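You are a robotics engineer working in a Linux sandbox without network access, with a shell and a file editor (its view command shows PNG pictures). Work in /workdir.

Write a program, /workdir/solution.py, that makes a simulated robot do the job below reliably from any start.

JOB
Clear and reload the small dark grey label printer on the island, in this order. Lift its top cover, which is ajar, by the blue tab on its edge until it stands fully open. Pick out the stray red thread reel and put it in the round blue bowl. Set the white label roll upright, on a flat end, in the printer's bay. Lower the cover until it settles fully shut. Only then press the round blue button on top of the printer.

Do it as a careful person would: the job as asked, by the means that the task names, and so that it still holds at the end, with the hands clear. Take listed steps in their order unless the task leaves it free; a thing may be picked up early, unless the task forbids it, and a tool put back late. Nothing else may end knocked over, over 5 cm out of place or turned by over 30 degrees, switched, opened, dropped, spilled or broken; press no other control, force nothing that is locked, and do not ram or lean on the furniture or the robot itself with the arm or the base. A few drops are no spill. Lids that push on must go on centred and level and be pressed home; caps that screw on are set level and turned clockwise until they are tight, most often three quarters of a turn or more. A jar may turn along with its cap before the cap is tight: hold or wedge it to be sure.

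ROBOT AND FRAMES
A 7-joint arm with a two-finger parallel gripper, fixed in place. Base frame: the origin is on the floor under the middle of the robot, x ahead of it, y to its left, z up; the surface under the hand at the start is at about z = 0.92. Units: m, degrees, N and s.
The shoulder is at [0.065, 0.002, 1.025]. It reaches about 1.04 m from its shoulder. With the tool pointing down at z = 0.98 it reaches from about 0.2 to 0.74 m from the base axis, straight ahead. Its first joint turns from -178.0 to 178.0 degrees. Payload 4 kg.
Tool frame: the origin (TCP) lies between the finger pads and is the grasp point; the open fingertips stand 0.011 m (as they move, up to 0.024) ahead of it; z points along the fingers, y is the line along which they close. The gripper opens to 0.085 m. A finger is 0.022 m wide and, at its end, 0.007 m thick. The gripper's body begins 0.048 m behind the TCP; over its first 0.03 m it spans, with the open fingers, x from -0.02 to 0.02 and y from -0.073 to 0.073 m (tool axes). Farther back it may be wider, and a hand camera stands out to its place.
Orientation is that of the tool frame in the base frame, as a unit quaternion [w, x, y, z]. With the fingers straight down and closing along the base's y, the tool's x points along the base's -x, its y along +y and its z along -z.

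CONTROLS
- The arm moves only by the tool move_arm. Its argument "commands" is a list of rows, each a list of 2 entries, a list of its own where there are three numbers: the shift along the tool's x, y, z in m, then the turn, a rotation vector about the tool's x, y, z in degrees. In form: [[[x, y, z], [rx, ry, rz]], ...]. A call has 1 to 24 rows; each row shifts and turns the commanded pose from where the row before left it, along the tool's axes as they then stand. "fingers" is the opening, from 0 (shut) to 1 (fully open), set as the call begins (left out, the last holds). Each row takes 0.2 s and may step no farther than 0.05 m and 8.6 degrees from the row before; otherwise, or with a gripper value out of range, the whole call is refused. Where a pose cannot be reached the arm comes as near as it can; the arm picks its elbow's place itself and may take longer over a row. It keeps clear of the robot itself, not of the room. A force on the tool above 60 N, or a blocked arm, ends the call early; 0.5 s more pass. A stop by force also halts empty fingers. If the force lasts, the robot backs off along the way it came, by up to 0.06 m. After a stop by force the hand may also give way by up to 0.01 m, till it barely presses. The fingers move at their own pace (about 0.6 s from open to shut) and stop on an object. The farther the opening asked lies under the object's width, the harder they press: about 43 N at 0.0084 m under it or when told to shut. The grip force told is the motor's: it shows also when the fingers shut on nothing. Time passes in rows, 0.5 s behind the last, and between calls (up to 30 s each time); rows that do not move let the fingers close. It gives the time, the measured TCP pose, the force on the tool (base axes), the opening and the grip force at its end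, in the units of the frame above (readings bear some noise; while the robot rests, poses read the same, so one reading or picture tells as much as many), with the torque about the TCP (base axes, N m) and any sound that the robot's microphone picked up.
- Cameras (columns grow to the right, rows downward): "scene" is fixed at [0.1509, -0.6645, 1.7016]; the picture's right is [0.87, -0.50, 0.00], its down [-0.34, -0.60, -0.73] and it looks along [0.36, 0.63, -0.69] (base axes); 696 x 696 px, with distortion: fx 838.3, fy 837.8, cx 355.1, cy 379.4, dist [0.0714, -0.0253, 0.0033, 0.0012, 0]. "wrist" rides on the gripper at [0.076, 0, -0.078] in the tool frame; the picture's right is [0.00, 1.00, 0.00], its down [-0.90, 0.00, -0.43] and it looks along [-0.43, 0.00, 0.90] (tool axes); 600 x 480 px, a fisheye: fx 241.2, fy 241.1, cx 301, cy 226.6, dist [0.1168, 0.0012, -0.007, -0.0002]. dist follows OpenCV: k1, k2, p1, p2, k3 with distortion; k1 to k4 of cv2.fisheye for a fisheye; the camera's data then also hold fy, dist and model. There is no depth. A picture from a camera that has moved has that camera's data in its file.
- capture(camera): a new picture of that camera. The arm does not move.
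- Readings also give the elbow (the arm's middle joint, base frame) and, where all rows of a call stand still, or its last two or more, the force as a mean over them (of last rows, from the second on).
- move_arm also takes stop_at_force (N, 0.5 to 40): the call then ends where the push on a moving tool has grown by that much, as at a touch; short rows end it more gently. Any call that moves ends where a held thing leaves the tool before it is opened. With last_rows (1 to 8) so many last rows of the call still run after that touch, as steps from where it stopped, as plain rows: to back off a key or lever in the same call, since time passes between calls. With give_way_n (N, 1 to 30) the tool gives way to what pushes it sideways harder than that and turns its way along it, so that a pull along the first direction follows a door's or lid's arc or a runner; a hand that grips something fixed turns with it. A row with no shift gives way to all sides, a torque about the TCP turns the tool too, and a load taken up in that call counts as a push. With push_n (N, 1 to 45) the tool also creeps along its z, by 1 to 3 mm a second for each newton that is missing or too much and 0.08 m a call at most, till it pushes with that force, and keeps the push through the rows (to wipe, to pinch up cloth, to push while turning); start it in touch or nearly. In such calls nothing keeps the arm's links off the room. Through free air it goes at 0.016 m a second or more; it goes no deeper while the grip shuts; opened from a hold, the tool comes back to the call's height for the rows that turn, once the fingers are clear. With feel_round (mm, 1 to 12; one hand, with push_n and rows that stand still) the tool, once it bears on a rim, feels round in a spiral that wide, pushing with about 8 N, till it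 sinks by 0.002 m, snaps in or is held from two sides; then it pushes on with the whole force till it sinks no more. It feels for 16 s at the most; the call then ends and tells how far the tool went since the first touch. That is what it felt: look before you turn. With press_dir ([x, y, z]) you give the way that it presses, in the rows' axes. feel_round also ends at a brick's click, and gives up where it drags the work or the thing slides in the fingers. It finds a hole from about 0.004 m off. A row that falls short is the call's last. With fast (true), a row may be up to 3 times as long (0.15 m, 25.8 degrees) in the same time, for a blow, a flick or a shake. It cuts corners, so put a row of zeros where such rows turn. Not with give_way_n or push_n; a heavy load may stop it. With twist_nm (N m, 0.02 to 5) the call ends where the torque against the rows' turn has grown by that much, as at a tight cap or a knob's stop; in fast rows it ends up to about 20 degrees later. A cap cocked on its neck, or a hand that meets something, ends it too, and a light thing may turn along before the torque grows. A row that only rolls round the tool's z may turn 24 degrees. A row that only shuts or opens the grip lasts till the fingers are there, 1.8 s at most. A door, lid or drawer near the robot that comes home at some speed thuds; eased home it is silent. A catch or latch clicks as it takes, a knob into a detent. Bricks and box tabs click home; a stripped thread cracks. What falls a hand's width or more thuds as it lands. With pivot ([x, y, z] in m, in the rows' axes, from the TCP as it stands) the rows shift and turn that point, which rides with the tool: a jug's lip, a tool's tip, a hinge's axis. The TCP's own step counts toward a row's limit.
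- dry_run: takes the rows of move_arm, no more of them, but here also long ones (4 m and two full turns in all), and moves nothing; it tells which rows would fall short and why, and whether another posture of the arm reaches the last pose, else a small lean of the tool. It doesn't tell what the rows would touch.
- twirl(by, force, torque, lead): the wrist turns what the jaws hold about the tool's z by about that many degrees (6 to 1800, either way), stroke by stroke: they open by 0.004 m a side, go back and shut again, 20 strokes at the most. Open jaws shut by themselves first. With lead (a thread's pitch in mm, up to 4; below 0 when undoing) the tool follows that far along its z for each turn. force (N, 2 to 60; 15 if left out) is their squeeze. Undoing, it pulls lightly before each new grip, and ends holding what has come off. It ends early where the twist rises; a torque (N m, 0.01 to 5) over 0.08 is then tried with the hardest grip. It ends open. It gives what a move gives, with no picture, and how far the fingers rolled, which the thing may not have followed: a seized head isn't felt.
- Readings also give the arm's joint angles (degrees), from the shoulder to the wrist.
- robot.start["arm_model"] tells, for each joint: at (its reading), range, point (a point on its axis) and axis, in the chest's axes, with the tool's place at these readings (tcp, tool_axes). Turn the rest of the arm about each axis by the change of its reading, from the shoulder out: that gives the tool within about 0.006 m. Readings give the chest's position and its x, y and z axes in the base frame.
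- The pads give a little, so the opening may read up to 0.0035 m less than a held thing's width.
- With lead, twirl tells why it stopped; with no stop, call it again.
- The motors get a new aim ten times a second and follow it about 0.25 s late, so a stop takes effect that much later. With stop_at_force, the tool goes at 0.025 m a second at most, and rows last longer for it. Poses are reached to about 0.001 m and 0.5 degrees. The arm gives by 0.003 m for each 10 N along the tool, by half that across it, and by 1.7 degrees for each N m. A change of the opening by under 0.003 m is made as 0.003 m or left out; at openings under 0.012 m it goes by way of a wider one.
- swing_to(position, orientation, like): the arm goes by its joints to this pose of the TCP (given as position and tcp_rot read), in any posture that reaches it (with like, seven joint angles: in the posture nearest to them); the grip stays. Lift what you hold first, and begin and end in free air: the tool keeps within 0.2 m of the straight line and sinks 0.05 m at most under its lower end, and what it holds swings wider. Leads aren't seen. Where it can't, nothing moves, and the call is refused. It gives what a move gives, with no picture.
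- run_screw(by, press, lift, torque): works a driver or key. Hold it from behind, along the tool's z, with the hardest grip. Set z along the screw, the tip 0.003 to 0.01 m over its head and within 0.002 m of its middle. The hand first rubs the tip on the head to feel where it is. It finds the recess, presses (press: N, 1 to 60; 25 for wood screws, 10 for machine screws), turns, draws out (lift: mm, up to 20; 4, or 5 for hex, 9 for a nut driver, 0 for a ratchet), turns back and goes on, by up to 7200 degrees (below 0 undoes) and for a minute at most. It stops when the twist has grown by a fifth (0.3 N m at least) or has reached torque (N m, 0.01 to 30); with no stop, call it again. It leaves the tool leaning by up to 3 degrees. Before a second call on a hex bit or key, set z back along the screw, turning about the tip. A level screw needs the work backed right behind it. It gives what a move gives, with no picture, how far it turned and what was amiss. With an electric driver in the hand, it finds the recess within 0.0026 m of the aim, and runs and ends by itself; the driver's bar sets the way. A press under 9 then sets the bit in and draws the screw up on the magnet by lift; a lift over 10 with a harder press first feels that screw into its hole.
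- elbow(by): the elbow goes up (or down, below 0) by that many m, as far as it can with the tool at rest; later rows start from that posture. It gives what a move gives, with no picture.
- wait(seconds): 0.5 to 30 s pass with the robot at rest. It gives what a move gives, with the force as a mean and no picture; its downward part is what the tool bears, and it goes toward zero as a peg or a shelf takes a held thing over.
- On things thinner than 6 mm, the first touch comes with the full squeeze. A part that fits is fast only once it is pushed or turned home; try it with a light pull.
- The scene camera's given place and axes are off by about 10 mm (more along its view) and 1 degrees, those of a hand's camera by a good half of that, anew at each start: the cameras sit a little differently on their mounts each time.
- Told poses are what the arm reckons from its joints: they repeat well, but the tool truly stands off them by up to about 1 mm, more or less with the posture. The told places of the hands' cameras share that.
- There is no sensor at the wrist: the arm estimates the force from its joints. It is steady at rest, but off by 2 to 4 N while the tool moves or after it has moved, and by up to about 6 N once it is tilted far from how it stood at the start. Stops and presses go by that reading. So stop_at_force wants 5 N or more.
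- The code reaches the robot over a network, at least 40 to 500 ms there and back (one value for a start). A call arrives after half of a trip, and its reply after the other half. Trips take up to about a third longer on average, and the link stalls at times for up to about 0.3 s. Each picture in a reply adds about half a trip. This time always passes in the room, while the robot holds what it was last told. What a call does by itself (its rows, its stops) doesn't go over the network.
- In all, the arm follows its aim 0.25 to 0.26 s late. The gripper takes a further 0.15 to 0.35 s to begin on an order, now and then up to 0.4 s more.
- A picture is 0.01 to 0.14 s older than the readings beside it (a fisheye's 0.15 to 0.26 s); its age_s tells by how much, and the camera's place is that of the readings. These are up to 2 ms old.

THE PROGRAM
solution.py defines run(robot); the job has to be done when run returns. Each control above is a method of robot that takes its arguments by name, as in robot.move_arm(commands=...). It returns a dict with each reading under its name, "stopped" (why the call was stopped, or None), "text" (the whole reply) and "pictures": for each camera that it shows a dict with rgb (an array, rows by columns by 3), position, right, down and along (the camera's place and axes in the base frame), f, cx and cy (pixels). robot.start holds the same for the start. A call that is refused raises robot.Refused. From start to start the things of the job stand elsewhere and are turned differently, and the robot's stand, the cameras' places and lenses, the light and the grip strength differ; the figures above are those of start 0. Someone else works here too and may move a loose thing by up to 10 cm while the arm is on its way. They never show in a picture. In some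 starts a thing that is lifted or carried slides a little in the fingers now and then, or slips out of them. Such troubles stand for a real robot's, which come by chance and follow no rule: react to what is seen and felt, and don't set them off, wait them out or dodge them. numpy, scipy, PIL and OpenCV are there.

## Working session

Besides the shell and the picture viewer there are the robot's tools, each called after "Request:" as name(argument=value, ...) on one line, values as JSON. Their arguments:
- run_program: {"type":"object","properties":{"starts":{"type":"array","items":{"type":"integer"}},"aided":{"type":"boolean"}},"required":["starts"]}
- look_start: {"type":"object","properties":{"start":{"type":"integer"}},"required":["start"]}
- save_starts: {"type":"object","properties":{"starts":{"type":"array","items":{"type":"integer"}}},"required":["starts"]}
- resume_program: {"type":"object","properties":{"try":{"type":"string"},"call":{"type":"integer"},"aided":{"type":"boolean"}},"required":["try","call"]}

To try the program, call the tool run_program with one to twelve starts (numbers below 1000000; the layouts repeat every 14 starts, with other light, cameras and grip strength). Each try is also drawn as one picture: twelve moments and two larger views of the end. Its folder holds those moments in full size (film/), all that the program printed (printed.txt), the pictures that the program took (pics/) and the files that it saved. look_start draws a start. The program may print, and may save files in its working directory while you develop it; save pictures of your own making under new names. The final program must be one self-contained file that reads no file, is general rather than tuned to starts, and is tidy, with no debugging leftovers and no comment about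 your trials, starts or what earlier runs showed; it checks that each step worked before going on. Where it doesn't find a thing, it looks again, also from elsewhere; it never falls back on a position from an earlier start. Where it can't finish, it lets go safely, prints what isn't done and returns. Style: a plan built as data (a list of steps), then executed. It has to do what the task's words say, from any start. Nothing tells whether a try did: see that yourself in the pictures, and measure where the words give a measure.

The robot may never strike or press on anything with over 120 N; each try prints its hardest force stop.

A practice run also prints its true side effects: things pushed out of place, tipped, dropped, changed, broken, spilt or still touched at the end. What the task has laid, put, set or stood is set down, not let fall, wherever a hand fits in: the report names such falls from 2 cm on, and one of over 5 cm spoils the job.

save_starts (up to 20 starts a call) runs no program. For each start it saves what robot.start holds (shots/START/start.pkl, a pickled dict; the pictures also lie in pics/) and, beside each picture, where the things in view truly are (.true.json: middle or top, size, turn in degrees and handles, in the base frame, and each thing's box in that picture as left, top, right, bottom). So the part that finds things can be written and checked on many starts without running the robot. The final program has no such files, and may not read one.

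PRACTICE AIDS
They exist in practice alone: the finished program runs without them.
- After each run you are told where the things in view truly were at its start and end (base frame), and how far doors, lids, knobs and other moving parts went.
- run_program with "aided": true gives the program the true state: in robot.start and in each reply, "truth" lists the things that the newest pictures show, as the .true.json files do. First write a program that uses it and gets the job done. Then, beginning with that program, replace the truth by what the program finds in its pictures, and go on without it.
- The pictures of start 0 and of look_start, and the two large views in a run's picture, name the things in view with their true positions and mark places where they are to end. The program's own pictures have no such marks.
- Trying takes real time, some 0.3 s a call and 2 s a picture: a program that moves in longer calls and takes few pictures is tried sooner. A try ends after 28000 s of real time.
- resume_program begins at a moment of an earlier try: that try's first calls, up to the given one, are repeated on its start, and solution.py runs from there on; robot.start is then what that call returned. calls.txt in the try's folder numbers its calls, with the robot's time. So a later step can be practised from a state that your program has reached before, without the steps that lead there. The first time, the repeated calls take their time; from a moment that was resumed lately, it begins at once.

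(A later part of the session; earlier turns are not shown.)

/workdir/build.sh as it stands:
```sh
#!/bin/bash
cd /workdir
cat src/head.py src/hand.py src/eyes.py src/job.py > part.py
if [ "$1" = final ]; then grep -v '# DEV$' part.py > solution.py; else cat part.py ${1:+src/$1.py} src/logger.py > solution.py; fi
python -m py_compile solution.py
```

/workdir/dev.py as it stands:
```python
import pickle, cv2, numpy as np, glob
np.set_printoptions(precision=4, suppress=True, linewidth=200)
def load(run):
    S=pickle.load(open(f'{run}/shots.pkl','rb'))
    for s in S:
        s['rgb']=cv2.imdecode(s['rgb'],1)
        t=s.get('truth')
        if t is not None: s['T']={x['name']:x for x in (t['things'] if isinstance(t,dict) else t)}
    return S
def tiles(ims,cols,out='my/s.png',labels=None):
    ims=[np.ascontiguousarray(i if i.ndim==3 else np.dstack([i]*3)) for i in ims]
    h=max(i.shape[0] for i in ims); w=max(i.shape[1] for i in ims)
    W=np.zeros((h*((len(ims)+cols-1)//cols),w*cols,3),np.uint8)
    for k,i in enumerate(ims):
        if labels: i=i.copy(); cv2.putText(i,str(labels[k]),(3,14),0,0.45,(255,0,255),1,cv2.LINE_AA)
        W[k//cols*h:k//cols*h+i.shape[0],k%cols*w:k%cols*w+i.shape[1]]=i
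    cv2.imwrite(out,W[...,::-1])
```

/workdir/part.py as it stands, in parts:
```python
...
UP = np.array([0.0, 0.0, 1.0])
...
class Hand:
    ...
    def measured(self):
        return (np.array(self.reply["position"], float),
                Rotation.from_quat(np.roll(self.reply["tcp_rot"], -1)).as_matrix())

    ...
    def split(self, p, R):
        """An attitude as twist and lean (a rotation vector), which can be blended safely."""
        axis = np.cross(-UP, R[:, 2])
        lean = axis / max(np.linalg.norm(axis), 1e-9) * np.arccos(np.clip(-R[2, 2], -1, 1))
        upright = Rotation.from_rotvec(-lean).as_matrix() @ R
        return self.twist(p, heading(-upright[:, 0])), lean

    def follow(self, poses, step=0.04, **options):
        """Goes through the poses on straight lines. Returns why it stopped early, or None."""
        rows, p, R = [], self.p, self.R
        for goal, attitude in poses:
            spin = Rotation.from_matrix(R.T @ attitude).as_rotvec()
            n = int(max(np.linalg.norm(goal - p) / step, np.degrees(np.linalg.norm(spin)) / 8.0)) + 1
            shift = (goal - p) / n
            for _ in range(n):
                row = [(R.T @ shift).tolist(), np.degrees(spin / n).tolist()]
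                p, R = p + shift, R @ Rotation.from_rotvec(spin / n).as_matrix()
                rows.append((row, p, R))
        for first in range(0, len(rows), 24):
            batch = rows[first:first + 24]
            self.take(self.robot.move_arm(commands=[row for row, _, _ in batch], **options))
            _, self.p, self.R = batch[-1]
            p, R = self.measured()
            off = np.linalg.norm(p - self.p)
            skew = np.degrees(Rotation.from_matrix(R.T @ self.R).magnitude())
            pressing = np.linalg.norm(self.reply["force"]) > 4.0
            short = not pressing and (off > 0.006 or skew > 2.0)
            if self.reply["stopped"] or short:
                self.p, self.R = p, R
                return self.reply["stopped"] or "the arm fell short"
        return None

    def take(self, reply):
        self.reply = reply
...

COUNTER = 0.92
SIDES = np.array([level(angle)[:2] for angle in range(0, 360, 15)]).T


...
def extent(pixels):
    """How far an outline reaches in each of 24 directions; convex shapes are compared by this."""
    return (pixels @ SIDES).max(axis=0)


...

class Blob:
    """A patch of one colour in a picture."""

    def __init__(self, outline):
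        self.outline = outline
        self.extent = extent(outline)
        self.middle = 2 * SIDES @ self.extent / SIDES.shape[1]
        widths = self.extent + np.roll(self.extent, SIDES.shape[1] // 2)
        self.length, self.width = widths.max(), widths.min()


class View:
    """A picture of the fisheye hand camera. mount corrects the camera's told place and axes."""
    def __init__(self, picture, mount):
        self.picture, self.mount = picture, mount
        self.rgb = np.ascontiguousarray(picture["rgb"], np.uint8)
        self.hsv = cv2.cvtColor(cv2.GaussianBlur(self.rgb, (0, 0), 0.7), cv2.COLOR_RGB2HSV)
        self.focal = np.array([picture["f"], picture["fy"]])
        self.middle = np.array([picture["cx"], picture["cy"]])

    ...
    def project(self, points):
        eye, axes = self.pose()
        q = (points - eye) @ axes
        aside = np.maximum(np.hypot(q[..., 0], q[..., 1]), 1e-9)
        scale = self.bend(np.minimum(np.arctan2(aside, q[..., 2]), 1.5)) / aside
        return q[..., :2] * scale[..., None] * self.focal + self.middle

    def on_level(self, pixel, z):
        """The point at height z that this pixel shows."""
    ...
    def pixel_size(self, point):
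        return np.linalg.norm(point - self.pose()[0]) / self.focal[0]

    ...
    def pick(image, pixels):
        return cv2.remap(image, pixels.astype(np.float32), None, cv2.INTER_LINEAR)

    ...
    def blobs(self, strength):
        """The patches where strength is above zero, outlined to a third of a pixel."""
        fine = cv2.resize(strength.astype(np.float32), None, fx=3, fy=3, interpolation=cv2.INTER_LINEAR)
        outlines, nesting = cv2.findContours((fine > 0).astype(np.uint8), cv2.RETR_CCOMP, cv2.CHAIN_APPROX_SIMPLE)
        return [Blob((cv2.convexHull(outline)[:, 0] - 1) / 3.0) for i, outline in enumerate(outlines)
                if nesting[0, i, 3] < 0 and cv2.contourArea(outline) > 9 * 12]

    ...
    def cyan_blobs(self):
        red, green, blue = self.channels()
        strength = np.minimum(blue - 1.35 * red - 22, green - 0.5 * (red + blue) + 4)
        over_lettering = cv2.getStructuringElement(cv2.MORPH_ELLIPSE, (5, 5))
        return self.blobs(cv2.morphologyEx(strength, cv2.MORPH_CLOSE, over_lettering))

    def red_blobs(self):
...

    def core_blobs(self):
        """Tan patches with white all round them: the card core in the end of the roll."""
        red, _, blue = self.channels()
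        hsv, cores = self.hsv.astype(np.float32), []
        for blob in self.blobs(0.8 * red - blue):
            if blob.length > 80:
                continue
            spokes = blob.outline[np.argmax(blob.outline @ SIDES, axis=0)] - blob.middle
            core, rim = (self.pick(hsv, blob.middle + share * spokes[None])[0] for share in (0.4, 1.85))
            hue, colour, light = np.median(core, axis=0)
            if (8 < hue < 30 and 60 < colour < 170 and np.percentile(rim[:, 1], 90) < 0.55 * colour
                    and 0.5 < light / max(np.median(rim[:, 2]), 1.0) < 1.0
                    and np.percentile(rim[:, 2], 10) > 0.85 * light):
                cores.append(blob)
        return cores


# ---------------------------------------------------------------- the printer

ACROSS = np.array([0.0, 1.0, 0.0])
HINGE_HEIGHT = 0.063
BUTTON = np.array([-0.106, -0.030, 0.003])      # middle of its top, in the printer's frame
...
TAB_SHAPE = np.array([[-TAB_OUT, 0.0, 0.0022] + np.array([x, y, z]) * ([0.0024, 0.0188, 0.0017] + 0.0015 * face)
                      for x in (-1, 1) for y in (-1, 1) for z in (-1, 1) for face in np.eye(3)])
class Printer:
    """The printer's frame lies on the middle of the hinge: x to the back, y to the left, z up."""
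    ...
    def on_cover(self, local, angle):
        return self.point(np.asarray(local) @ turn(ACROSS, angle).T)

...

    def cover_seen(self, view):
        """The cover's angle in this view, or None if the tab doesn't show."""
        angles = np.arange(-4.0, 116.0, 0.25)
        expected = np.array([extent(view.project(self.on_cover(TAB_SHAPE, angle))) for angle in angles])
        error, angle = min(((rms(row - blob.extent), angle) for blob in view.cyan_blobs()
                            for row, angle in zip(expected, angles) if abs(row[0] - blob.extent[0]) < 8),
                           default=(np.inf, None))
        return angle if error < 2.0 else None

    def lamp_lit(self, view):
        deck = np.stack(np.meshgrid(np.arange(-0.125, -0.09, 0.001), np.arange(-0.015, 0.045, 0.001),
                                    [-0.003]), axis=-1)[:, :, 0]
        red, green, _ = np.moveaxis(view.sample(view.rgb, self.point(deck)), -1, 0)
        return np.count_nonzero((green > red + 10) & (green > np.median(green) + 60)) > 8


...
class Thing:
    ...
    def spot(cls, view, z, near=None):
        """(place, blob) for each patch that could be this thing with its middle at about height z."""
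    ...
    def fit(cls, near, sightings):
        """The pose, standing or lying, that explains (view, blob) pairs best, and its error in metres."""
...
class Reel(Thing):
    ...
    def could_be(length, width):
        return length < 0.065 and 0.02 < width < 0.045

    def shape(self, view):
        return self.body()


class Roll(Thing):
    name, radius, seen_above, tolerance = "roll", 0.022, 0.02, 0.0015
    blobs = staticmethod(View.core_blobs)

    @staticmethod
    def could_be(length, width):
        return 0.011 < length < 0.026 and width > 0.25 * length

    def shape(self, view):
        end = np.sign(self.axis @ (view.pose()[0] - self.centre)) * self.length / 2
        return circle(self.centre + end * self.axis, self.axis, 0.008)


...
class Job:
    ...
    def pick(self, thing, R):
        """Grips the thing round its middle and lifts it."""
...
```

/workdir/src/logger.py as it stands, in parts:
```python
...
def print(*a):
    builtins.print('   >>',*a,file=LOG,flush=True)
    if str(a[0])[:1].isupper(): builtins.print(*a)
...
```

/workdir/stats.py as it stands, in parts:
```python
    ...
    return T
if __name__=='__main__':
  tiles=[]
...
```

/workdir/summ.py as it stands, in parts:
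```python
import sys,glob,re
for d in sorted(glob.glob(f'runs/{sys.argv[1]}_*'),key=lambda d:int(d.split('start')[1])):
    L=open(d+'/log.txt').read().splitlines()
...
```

View /workdir/my/s.png

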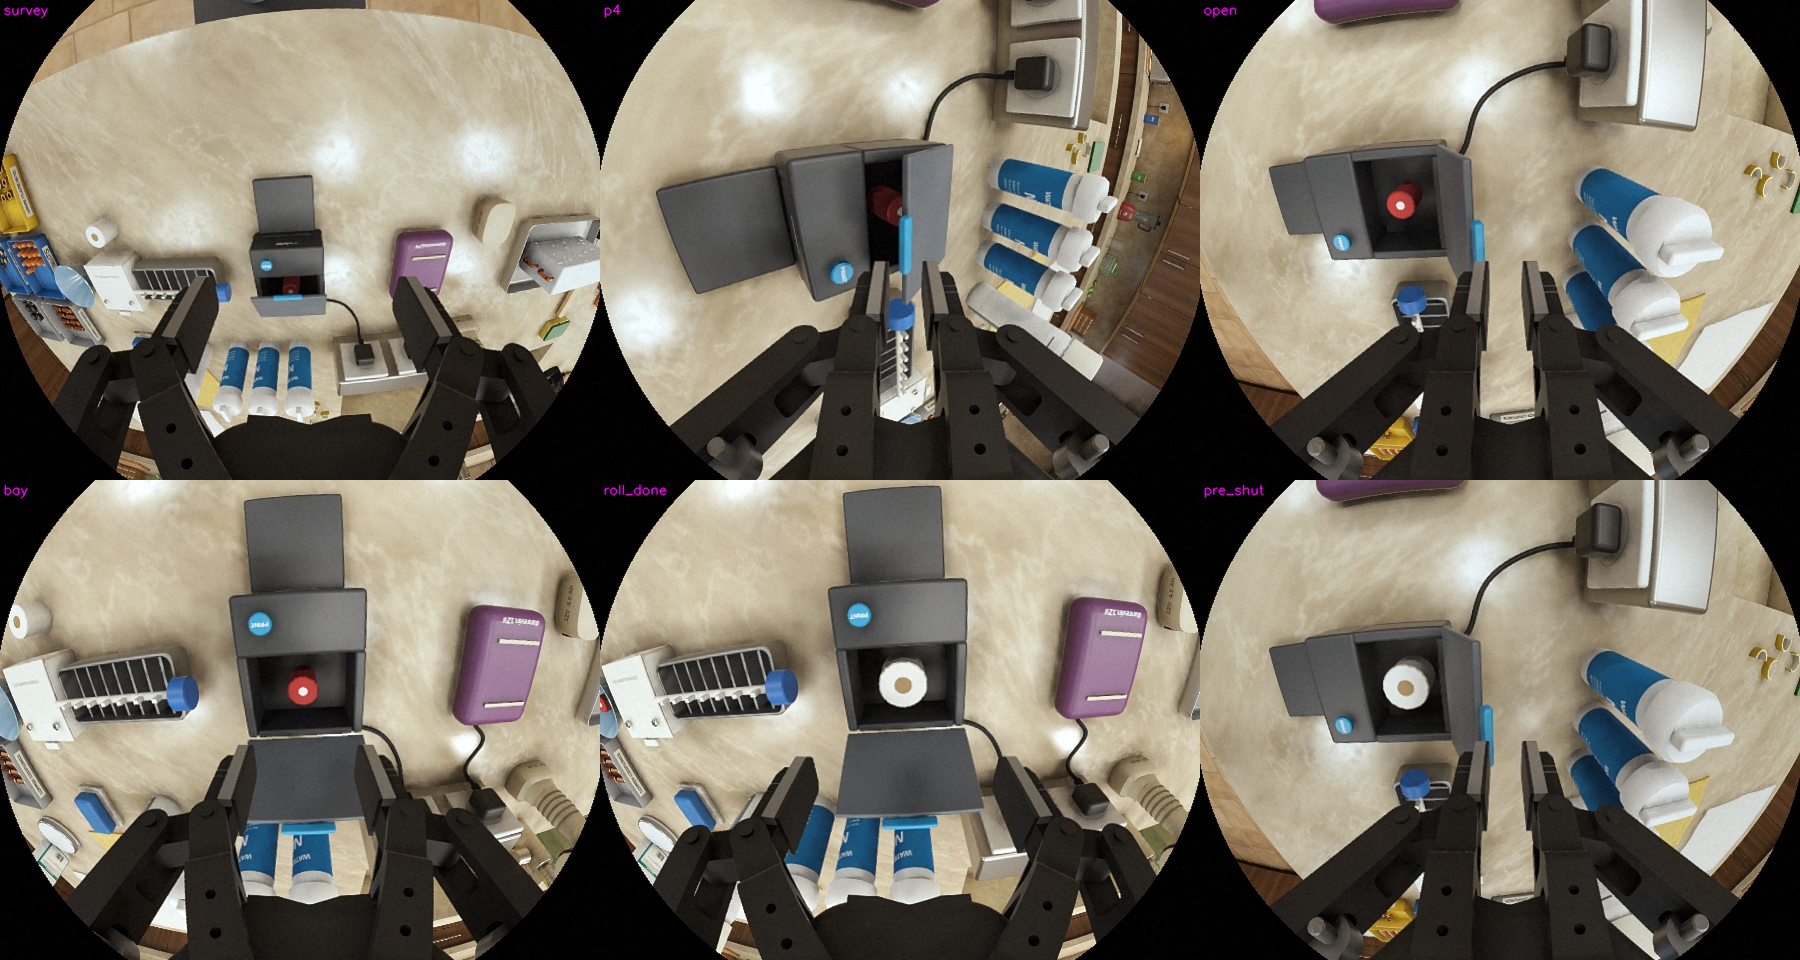

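```bash
cd /workdir; cat > t_roll.py <<'E'
from dev import *
from part import *
ims=[];labs=[]
for st,c in ((60,(0.376,-0.438,0.96)),(69,(0.311,-0.219,0.96)),(61,(0.481,-0.348,0.96))):
    S=[s for s in load(f'runs/008_start{st}') if 'roll' in s['tag'] or 'find>' in s['tag'] or 'bowl' in s['tag']]
    c=np.array(c); S=sorted(S[:14],key=lambda s:np.linalg.norm(s['position']-c))
    k=0
    for s in S:
        v=View(s,np.zeros(6)); u=v.project(c).astype(int)
        if not(40<u[0]<560 and 20<u[1]<300) or k>=5: continue
        k+=1
        im=np.pad(s['rgb'],((40,40),(40,40),(0,0)))[u[1]:u[1]+80,u[0]:u[0]+80]
        ims.append(cv2.resize(im,None,fx=3,fy=3,interpolation=cv2.INTER_NEAREST)); labs.append(f"{st} {len(Roll.spot(v,0.94,c))}")
        print(st,s['tag'],u,s['rgb'][u[1],u[0]],v.hsv[u[1],u[0]])
tiles(ims,5,labels=labs)
E
python t_roll.py; grep -B3 "fell short" runs/008_start60/log.txt runs/008_start69/log.txt | grep fly | cut -c1-250
```

```text
60 roll_to_bay>find>measure [301 193] [231 255 255] [ 90  23 255]
60 roll_to_bay>find>measure [300 195] [234 253 255] [ 90  18 249]
60 reel_to_bowl [153 267] [223 242 253] [101  31 253]
60 reel_in_bowl>find_bowl>views [182 248] [211 230 237] [ 98  28 238]
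60 reel_in_bowl [183 248] [229 248 254] [ 97  26 254]
69 roll_to_bay>find>measure [300 193] [185 175 142] [ 23  56 187]
69 roll_to_bay>find>measure [300 194] [187 178 150] [ 23  46 190]
69 roll_to_bay>find>views [234 125] [198 191 165] [ 25  38 202]
69 reel_to_bowl>find_bowl>views [129  54] [177 175 162] [ 28  19 179]
69 roll_to_bay>find>views [130  53] [183 179 163] [ 25  25 187]
61 roll_to_bay>pick [301 245] [168 144 105] [ 19  96 168]
61 reel_to_bowl [140 128] [198 176 134] [ 20  82 197]
61 roll_to_bay>find>measure [298 195] [209 186 140] [ 20  84 209]
61 roll_to_bay>find>measure [301 195] [207 186 142] [ 20  79 207]
61 reel_in_bowl>find_bowl>views [184 116] [197 177 137] [ 20  75 197]
runs/008_start60/log.txt-#254 roll_to_bay>find>views>travel>fly 7 f=1.00 t 434.8 [0.4097, 0.0575, 1.2038] F [1.1, 1.7, 1.0] gap 0.0853 0.1 q [-11, 8, -24, 70, 4, 103, 163] 
runs/008_start60/log.txt-#257 roll_to_bay>find>views>travel>fly 6 f=1.00 t 439.7 [0.5262, 0.2146, 1.2056] F [0.0, 1.9, 0.1] gap 0.0853 0.0 q [16, 35, -28, 30, 18, 117, 158] 
runs/008_start69/log.txt-#236 roll_to_bay>find>measure>travel>fly 4 f=1.00 t 377.5 [0.311, -0.2182, 1.1255] F [1.6, -0.8, -0.4] gap 0.0851 0.0 q [-24, 2, 18, 90, -1, 88, 166] 
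runs/008_start69/log.txt-#239 roll_to_bay>find>measure>travel>fly 13 f=1.00 t 382.6 [0.3112, -0.2181, 1.1261] F [0.4, 0.2, -0.6] gap 0.0851 0.0 q [-22, 2, 20, 90, -1, 89, 77] 
```

View /workdir/my/s.png

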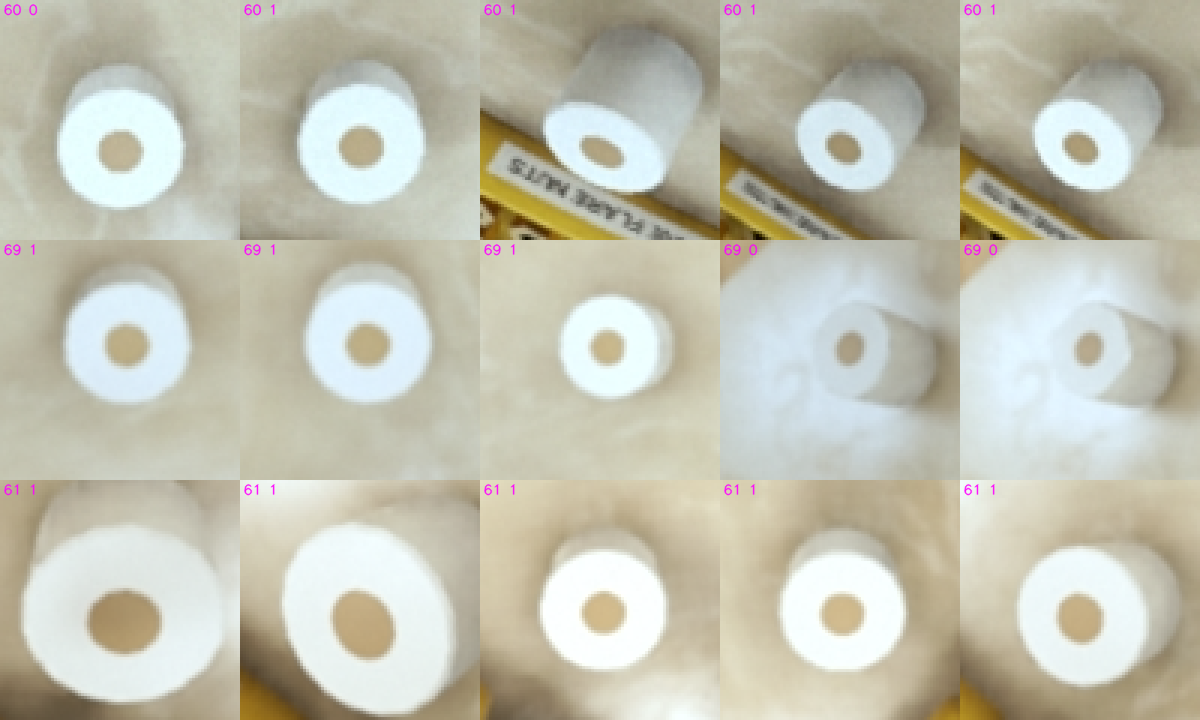

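```bash
cd /workdir; grep "measure>travel>fly" runs/008_start69/log.txt | awk '{print $1,$7,$8,$9}' | awk 'NR%3==1' | tr '\n' ' '; echo; grep "press_button>travel" runs/008_start6[1-8]/log.txt | grep -v "f=0" | cut -c1-130
cat > t_wb.py <<'E'
from dev import *
for run in sorted(glob.glob('runs/00[678]_*')):
    M=[]
    for s in load(run):
        if s['cam']!='wrist': continue
        p=s['rgb'][::4,::4].reshape(-1,3).astype(float); p=p[(p[:,1]>90)&(p.max(1)<250)]
        M.append([np.median(p[:,0]/p[:,1]),np.median(p[:,2]/p[:,1]),np.median(p[:,1])])
    M=np.array(M); print(run[5:],np.round(M[0],2),np.round(np.median(M,0),2),np.round(M.min(0),2),np.round(M.max(0),2))
E
python t_wb.py
cat > t_v.py <<'E'
from dev import *
import sys
S=load(sys.argv[1]); ks=[int(k) for k in sys.argv[2].split(',')]
tiles([S[k]['rgb'][40:400,60:540] for k in ks],3,labels=[f"{k} {S[k]['tag'][-30:]}" for k in ks])
E
grep capture runs/008_start64/log.txt | sed -n 6,10p; python t_v.py runs/008_start64 6,7,8
```

```text
#39 [0.6067, 0.0387, 1.1205] #78 [0.3111, -0.2194, 1.1201] #91 0.0774, 1.1203] F #99 [0.3113, -0.2178, 1.1208] #125 [0.3112, -0.219, 1.1222] #153 [0.3105, -0.2169, 1.1227] #171 [0.6269, -0.2214, 1.1235] #196 [0.3114, -0.2184, 1.1245] #214 [0.6256, -0.1929, 1.1252] #236 [0.311, -0.2182, 1.1255] #248 [0.3116, -0.2202, 1.1197] #269 [0.3112, -0.2184, 1.1203] #291 [0.3119, -0.2182, 1.141] #301 [0.3109, -0.2203, 1.1212] #316 [0.6278, -0.2212, 1.1236] 
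runs/008_start61/log.txt:#125 press_button>travel>fly 3 t 207.3 [0.5442, 0.1096, 1.0255] F [-0.8, 1.6, -0.7] gap 0.0 19.1 q [3, 28
runs/008_start62/log.txt:#147 press_button>travel>fly 3 t 249.5 [0.4932, 0.1101, 1.0258] F [1.1, 1.7, 1.3] gap 0.0 29.4 q [14, 20,
runs/008_start63/log.txt:#125 press_button>travel>fly 3 t 244.1 [0.495, 0.0608, 1.0254] F [0.6, -0.5, 1.4] gap 0.0 21.8 q [-33, 36
runs/008_start64/log.txt:#165 press_button>travel>fly 3 t 276.6 [0.5437, 0.0102, 1.0235] F [-0.6, -1.5, 1.7] gap 0.0 17.8 q [-10, 
runs/008_start65/log.txt:#125 press_button>travel>fly 3 t 214.3 [0.4954, 0.1101, 1.0251] F [-0.3, 0.6, -2.3] gap 0.0 19.8 q [0, 22
runs/008_start66/log.txt:#164 press_button>travel>fly 3 t 238.3 [0.5439, 0.1096, 1.0249] F [-1.2, -0.9, 0.5] gap 0.0 16.6 q [2, 28
runs/008_start67/log.txt:#134 press_button>travel>fly 3 t 211.9 [0.4941, 0.0594, 1.0254] F [0.7, -0.9, 1.4] gap 0.0 27.7 q [-6, 20
runs/008_start68/log.txt:#131 press_button>travel>fly 3 t 215.5 [0.494, 0.0599, 1.0244] F [2.0, -0.5, 0.0] gap 0.0 33.9 q [-4, 20,
006_start0 [  1.02   0.88 195.  ] [  1.03   0.88 184.5 ] [  1.02   0.87 168.  ] [  1.04   0.88 204.  ]
006_start18 [  1.1    0.85 158.  ] [  1.1    0.86 164.  ] [  1.09   0.85 151.  ] [  1.12   0.86 191.  ]
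006_start19 [  1.03   0.89 214.  ] [  1.03   0.89 192.  ] [  1.03   0.87 168.  ] [  1.05   0.93 218.  ]
006_start8 [  1.05   0.87 180.  ] [  1.05   0.87 180.  ] [  1.04   0.86 149.  ] [  1.06   0.9  198.  ]
007_start0 [  1.03   0.88 194.  ] [  1.02   0.88 188.  ] [  1.02   0.86 173.  ] [  1.04   0.88 204.  ]
007_start8 [  1.05   0.87 179.  ] [  1.05   0.87 184.  ] [  1.05   0.86 167.  ] [  1.06   0.88 197.  ]
008_start60 [  0.98   0.93 195.  ] [  0.98   0.93 198.  ] [  0.97   0.9  179.  ] [  1.01   0.94 221.  ]
008_start61 [  1.04   0.87 200.  ] [  1.04   0.87 192.5 ] [  1.03   0.86 171.  ] [  1.04   0.88 213.  ]
008_start62 [  1.06   0.88 162.  ] [  1.06   0.88 165.  ] [  1.05   0.88 154.  ] [  1.07   0.89 184.  ]
008_start63 [  1.07   0.86 176.  ] [  1.07   0.86 170.5 ] [  1.06   0.85 145.  ] [  1.08   0.87 187.  ]
008_start64 [  1.02   0.86 183.  ] [  1.02   0.87 183.  ] [  1.01   0.86 172.  ] [  1.03   0.87 207.  ]
008_start65 [  1.01   0.89 186.  ] [  1.01   0.89 186.  ] [  1.01   0.84 165.  ] [  1.07   0.9  198.  ]
008_start66 [  1.02   0.88 191.  ] [  1.01   0.89 185.  ] [  1.01   0.86 170.  ] [  1.04   0.89 196.  ]
008_start67 [  1.02   0.89 186.  ] [  1.02   0.89 179.5 ] [  1.01   0.89 163.  ] [  1.02   0.9  192.  ]
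008_start68 [  1.02   0.89 197.  ] [  1.02   0.89 186.  ] [  1.01   0.88 166.  ] [  1.03   0.9  200.  ]
008_start69 [  1.     0.91 195.  ] [  1.     0.91 192.  ] [  0.99   0.88 169.  ] [  1.04   0.93 219.  ]
008_start70 [  1.05   0.89 184.  ] [  1.05   0.9  186.  ] [  1.04   0.88 176.  ] [  1.06   0.9  201.  ]
008_start71 [  1.02   0.9  185.  ] [  1.02   0.9  180.  ] [  1.01   0.9  149.  ] [  1.03   0.92 192.  ]
#22 capture[5] open_cover>swing_cover
#31 capture[6] cover_is_open>cover_angle
#36 capture[7] cover_is_open>cover_angle
#41 capture[8] cover_is_open>cover_angle
#46 capture[9] find_printer>views
```

View /workdir/my/s.png

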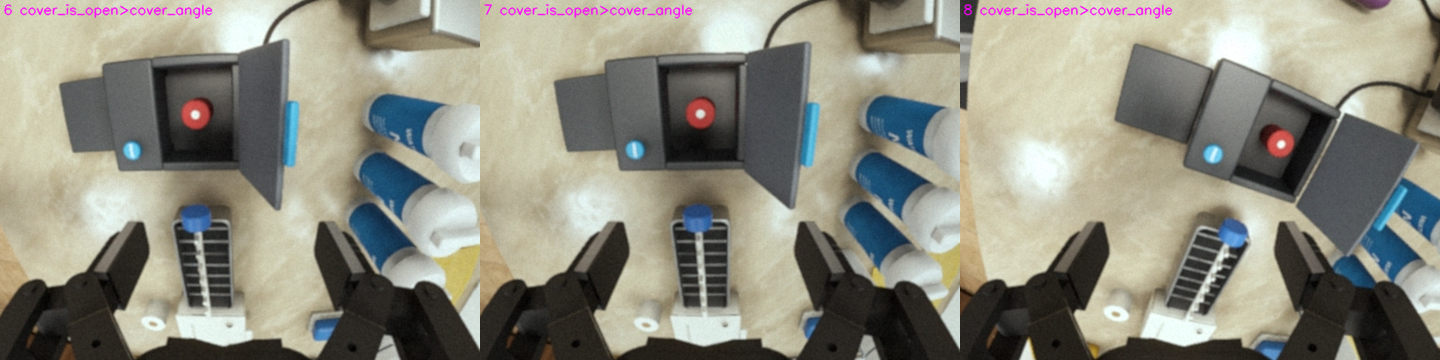

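```bash
cd /workdir; grep -E ">> (measure roll|pick|Try)" runs/008_start66/log.txt | cut -c1-90; python - <<'E'
s=open('src/eyes.py').read()
s=s.replace('''        self.rgb = np.ascontiguousarray(picture["rgb"], np.uint8)
''','''        self.rgb = balanced(np.asarray(picture["rgb"], np.float32))
''')
s=s.replace('''class Blob:''','''def balanced(rgb):
    """The picture without its colour cast, judged by the beige counter that fills most of it."""
    lit = rgb[(rgb[..., 1] > 90) & (rgb.max(axis=-1) < 250)]
    gains = COUNTER_TINT / np.median(lit / lit[:, 1:2], axis=0) if len(lit) else 1.0
    return np.ascontiguousarray(np.clip(rgb * np.clip(gains, 0.8, 1.25), 0, 255), np.uint8)


def disc(width):
    return cv2.getStructuringElement(cv2.MORPH_ELLIPSE, (width, width))


class Blob:''')
s=s.replace('''COUNTER = 0.92
''','''COUNTER = 0.92
COUNTER_TINT = np.array([1.05, 1.0, 0.875])
''')
s=s.replace('''        over_lettering = cv2.getStructuringElement(cv2.MORPH_ELLIPSE, (5, 5))
        return self.blobs(cv2.morphologyEx(strength, cv2.MORPH_CLOSE, over_lettering))
''','''        return self.blobs(cv2.morphologyEx(strength, cv2.MORPH_CLOSE, disc(5)))    # over the lettering
''')
old=s[s.index('    def core_blobs(self):'):s.index('# ---------------------------------------------------------------- the printer')]
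new='''    def core_blobs(self):
        """Tan patches with even white all round them: the card core in the end of the roll."""
        rgb = cv2.GaussianBlur(self.rgb.astype(np.float32), (0, 0), 0.6)
        warmth = (rgb[..., 0] - rgb[..., 2]) / (rgb[..., 0] + rgb[..., 2] + 20)
        above_rim = warmth - cv2.morphologyEx(warmth, cv2.MORPH_OPEN, disc(45))
        cores = []
        for blob in self.blobs(above_rim - np.maximum(0.05, 0.5 * cv2.dilate(above_rim, disc(5)))):
            if blob.length > 60:
                continue
            spokes = blob.outline[np.argmax(blob.outline @ SIDES, axis=0)] - blob.middle
            core, rim = (self.pick(rgb, blob.middle + share * spokes[None])[0] + 1 for share in (0.4, 1.85))
            red, green, blue = np.median(core, axis=0) / np.median(rim, axis=0)
            white = np.median(rim, axis=0)
            if (0.65 < red < 1.08 and 0.78 < green / red < 0.98 and 0.5 < blue / red < 0.86
                    and white[1] > 70 and 0.76 < white[2] / white[0] < 1.2
                    and np.percentile(rim[:, 2], 10) > 0.82 * white[2]):
                cores.append(blob)
        return cores


'''
s=s.replace(old,new)
old=s[s.index('    def cover_seen(self, view):'):s.index('    def lamp_lit')]
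new='''    def cover_seen(self, view):
        """The cover's angle in this view, or None if the tab doesn't show."""
        seen = np.array([blob.extent for blob in view.cyan_blobs()]).reshape(-1, SIDES.shape[1])
        fits = []
        for angle in np.arange(-4.0, 116.0, 0.25):
            tab = self.on_cover(TAB_SHAPE, angle)
            errors = np.sqrt(np.mean((seen - extent(view.project(tab))) ** 2, axis=1))
            fits.append((errors.min(initial=np.inf) * view.pixel_size(tab[0]), angle))
        error, angle = min(fits)
        return angle if error < 0.0025 else None

'''
s=s.replace(old,new)
s=s.replace('"roll", 0.022, 0.02, 0.0015','"roll", 0.022, 0.02, 0.002')
open('src/eyes.py','w').write(s)

s=open('src/hand.py').read()
old=s[s.index('            p, R = self.measured()\n            off'):s.index('        return None\n\n    def take')]
new='''            p, R = self.measured()
            off = np.linalg.norm(p - self.p)
            skew = np.degrees(Rotation.from_matrix(R.T @ self.R).magnitude())
            stop = self.reply["stopped"]
            if stop or np.linalg.norm(self.reply["force"]) < 4.0:    # else the arm is sprung off its aim
                self.p, self.R = p, R
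                if stop or off > 0.008 or skew > 2.5:
                    return stop or "the arm fell short"
'''
s=s.replace(old,new)
open('src/hand.py','w').write(s)
E
./build.sh
cat > t_core.py <<'E'
from dev import *
from part import *
import re,sys,time
from multiprocessing import Pool
def one(run):
    L=open(run+'/log.txt').read()
    f=re.search(r'>> fit \[(.*?)\] (\S+) (\S+) \d+ \S+ \[(.*?)\]',L); m=np.array(f[4].split(),float); pr=Printer(np.array(f[1].split(),float),float(f[2]),float(f[3]))
    rolls=[np.array(x.split(),float) for x in re.findall(r'measure roll \[(.*?)\]',L)]
    if run.endswith('t60'): rolls=[np.array([0.376,-0.438,0.94])]
    S=load(run)[:45]; hit=0; fp=[]; meas=[]; cov=[]; prev=None
    for k,s in enumerate(S):
        v=View(s,m)
        for b in v.core_blobs():
            d=min(np.linalg.norm(v.project(r+0.02*UP)-b.middle) for r in rolls)
            pl=v.on_level(b.middle,0.96); sz=v.pixel_size(pl)
            if d<8: hit+=1
            elif Roll.could_be(b.length*sz,b.width*sz) and not(s['gap']<0.05 and 'roll' in s['tag']): fp.append((k,np.round(pl[:2],2).tolist()))
        if 'cover_angle' in s['tag']: cov.append(pr.cover_seen(v))
        if 'measure' in s['tag'] and 'roll' in s['tag']:
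            f=Roll.spot(v,0.94,s['tcp'])
            if not f: meas.append(None); prev=None
            elif prev is None: prev=(v,f[0][1])
            else:
                th,e=Roll.fit(f[0][0],[prev,(v,f[0][1])]); meas.append((round(th.centre[2],3),int(th.upright),round(e*1000,1))); prev=None
    return f"{run[5:]} hits {hit}/{len(S)} fp {fp[:4]} meas {meas[:4]} cov {cov}".replace('np.float64','')
if __name__=='__main__':
    with Pool(4) as P:
        for r in P.map(one,sorted(glob.glob(f'runs/{sys.argv[1]}_*'))): print(r)
E
nproc; time python t_core.py '00[78]'
```

```text
   >> pick [0.6085 0.1407 0.9513]
   >> measure roll [ 0.2558 -0.2737  0.9349] [0. 0. 1.] 0.0012509331361618883
   >> pick [ 0.256  -0.2731  0.94  ]
   >> Trying to stand the roll in the bay: the roll slipped out of the fingers.
   >> measure roll [ 0.2463 -0.2762  0.9343] [0. 0. 1.] 0.0012102789704830474
   >> pick [ 0.2467 -0.2751  0.94  ]
   >> Trying to stand the roll in the bay: the roll slipped out of the fingers.
   >> measure roll [ 0.3018 -0.2127  0.934 ] [0. 0. 1.] 0.00147594291107087
   >> pick [ 0.302  -0.2106  0.94  ]
   >> measure roll [0.6068 0.141  0.9478] [0. 0. 1.] 0.0010833690445868351
2
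007_start0 hits 10/29 fp [(6, [0.62, 0.16]), (10, [1.01, -0.1]), (22, [1.01, -0.1]), (23, [0.62, 0.16])] meas [((0.938), 1, (0.8)), ((0.95), 1, (0.7))] cov [(108.5), (108.75), None, (14.0), (0.5)]
007_start8 hits 19/31 fp [(1, [0.65, 0.11]), (6, [1.08, -0.02]), (19, [0.54, -0.44]), (26, [1.2, 0.06])] meas [((0.937), 1, (0.6)), ((0.937), 1, (0.6)), ((0.949), 1, (0.5))] cov [(109.5), (109.5), None, (14.25), (0.5)]
008_start60 hits 28/45 fp [(2, [0.77, -0.19]), (7, [1.06, 0.06]), (10, [0.98, -0.36]), (12, [0.34, -0.44])] meas [((0.938), 1, (0.9)), ((0.939), 1, (0.8)), ((0.938), 1, (0.9))] cov [(109.5)]
008_start61 hits 14/28 fp [(5, [0.52, 0.11]), (7, [1.05, 0.18]), (12, [0.61, -0.02]), (18, [0.55, -0.36])] meas [((0.938), 1, (0.9)), ((0.951), 1, (0.8))] cov [(109.25), (109.5), (15.75), (1.0)]
008_start62 hits 16/34 fp [(6, [0.99, 0.09]), (19, [0.61, -0.52]), (27, [0.53, 0.02]), (29, [1.0, 0.09])] meas [((0.94), 1, (0.8)), ((0.94), 1, (0.7)), ((0.951), 1, (0.7))] cov [(108.75), (109.0), (15.25), (1.75)]
008_start63 hits 11/28 fp [(6, [1.0, 0.07]), (11, [0.61, 0.02])] meas [((0.938), 1, (0.9)), ((0.95), 1, (0.8))] cov [(109.25), (109.5), (15.75), (1.5)]
008_start64 hits 18/36 fp [(3, [0.76, -0.09]), (12, [0.66, 0.11]), (19, [1.06, -0.15]), (30, [1.06, -0.15])] meas [((0.94), 1, (0.9)), ((0.952), 1, (1.0))] cov [(108.5), (108.25), None, (109.25), (109.25), (13.75), (2.0)]
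008_start65 hits 11/28 fp [(8, [1.04, 0.13])] meas [((0.937), 1, (0.7)), ((0.949), 1, (0.7))] cov [(108.25), (108.5), (15.75), (0.5)]
008_start66 hits 16/35 fp [(3, [0.26, 0.1]), (10, [0.66, 0.21]), (28, [0.58, 0.02])] meas [((0.936), 1, (0.7)), ((0.936), 1, (0.7)), ((0.937), 1, (0.7)), ((0.949), 1, (0.7))] cov [(108.0), (108.0), (14.5), (-0.75)]
008_start67 hits 20/30 fp [(25, [0.63, 0.16])] meas [((0.939), 1, (0.7)), ((0.94), 1, (0.7)), ((0.951), 1, (0.6))] cov [(109.0), (109.0), (16.25), (1.0)]
008_start68 hits 17/30 fp [(15, [0.62, -0.23]), (23, [0.53, -0.03])] meas [None, None, ((0.939), 1, (0.8)), ((0.951), 1, (0.8))] cov [(108.5), (108.5), (15.0), (1.5)]
008_start69 hits 26/45 fp [(10, [1.07, -0.16]), (27, [1.12, 0.11]), (27, [1.05, 0.09]), (28, [1.12, 0.11])] meas [None, ((0.938), 1, (0.7)), None, ((0.939), 1, (0.7))] cov [(109.0)]
008_start70 hits 9/28 fp [(6, [0.63, 0.16]), (22, [1.01, -0.1]), (23, [0.99, 0.04]), (24, [1.14, 0.14])] meas [((0.937), 1, (0.8)), ((0.949), 1, (0.7))] cov [(108.75), (108.75), (15.0), (-0.75)]
008_start71 hits 17/27 fp [(11, [0.64, 0.16]), (22, [0.68, 0.16])] meas [((0.939), 1, (0.6)), ((0.951), 1, (0.6))] cov [(109.0), (109.0), (15.0), (1.0)]
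real	0m41.788s
user	1m2.573s
sys	0m4.309s
```

```bash
cd /workdir; cat > t_fp.py <<'E'
from dev import *
from part import *
import re,sys
from multiprocessing import Pool
def one(run):
    L=open(run+'/log.txt').read()
    f=re.search(r'>> fit \[(.*?)\] (\S+) (\S+) \d+ \S+ \[(.*?)\]',L); m=np.array(f[4].split(),float)
    rolls=[np.array(x.split(),float) for x in re.findall(r'measure roll \[(.*?)\]',L)]
    if run.endswith('t60'): rolls=[np.array([0.376,-0.438,0.94])]
    out=[]
    for k,s in enumerate(load(run)[:32]):
        v=View(s,m); rgb=cv2.GaussianBlur(v.rgb.astype(np.float32),(0,0),0.6)
        for pl,b in Roll.spot(v,0.94):
            d=min(np.linalg.norm(v.project(r+0.02*UP)-b.middle) for r in rolls)
            u=b.middle.astype(int); im=np.pad(v.rgb,((24,24),(24,24),(0,0)))[u[1]:u[1]+48,u[0]:u[0]+48]
            sp=b.outline[np.argmax(b.outline@SIDES,axis=0)]-b.middle
            core,rim,rim2=(v.pick(rgb,b.middle+sh*sp[None])[0]+1 for sh in (0.4,1.85,2.3)); w=np.median(rim,0); r=np.median(core,0)/w
            out.append((d<8,im,[b.length,b.width,r[0],r[1]/r[0],r[2]/r[0],w[1],w[2]/w[0],np.min(rim[:,2])/w[2],np.max(rim[:,2])/w[2],np.percentile(rim2[:,2],10)/w[2],np.ptp(rim[:,2]/rim[:,0]),b.length*v.pixel_size(pl)*1000]))
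    return out
if __name__=='__main__':
    with Pool(2) as P: R=sum(P.map(one,sorted(glob.glob(f'runs/{sys.argv[1]}_*'))),[])
    np.set_printoptions(precision=2)
    print('len wid r g/r b/r wG wb/r min max p10out ptp mm')
    for flag in (True,False):
        A=np.array([r[2] for r in R if r[0]==flag]); print(flag,len(A)); print(np.percentile(A,[0,3,25,50,75,97,100],axis=0))
    F=[r for r in R if not r[0]][:48]
    tiles([cv2.resize(r[1],None,fx=2,fy=2,interpolation=0) for r in F],12)
E
python t_fp.py '00[78]'
```

```text
len wid r g/r b/r wG wb/r min max p10out ptp mm
True 212
[[  5.82   3.     0.69   0.81   0.56 186.19   0.93   0.87   1.     0.62   0.    12.96]
 [  6.51   3.52   0.73   0.82   0.57 202.48   0.96   0.89   1.     0.88   0.01  14.  ]
 [ 10.16   6.65   0.76   0.83   0.61 227.25   1.     0.96   1.01   0.96   0.01  15.78]
 [ 13.93  13.     0.79   0.84   0.63 238.12   1.02   0.98   1.01   0.98   0.02  16.67]
 [ 15.28  14.08   0.81   0.86   0.68 247.55   1.04   0.99   1.03   0.99   0.04  17.63]
 [ 24.75  21.67   0.85   0.9    0.75 255.78   1.07   1.     1.07   1.     0.07  19.88]
 [ 29.76  27.     0.87   0.92   0.8  255.92   1.14   1.     1.1    1.01   0.09  20.9 ]]
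False 52
[[  5.21   2.66   0.66   0.86   0.5   72.49   0.76   0.25   1.02   0.     0.05  11.57]
 [  5.7    3.15   0.69   0.88   0.52  74.71   0.76   0.39   1.04   0.38   0.05  12.35]
 [  7.95   3.77   0.74   0.9    0.64  93.3    0.85   0.7    1.1    0.82   0.15  17.1 ]
 [ 10.79   6.36   0.84   0.92   0.79 187.88   0.92   0.84   1.21   0.91   0.19  19.97]
 [ 15.44   7.34   0.94   0.94   0.84 202.89   1.     0.87   1.57   0.95   0.23  24.34]
 [ 24.22  11.56   1.02   0.97   0.86 235.55   1.11   0.95   2.41   1.     0.93  26.54]
 [ 30.64  24.51   1.05   0.98   0.86 240.89   1.16   0.96   2.71   1.02   0.96  27.47]]
```

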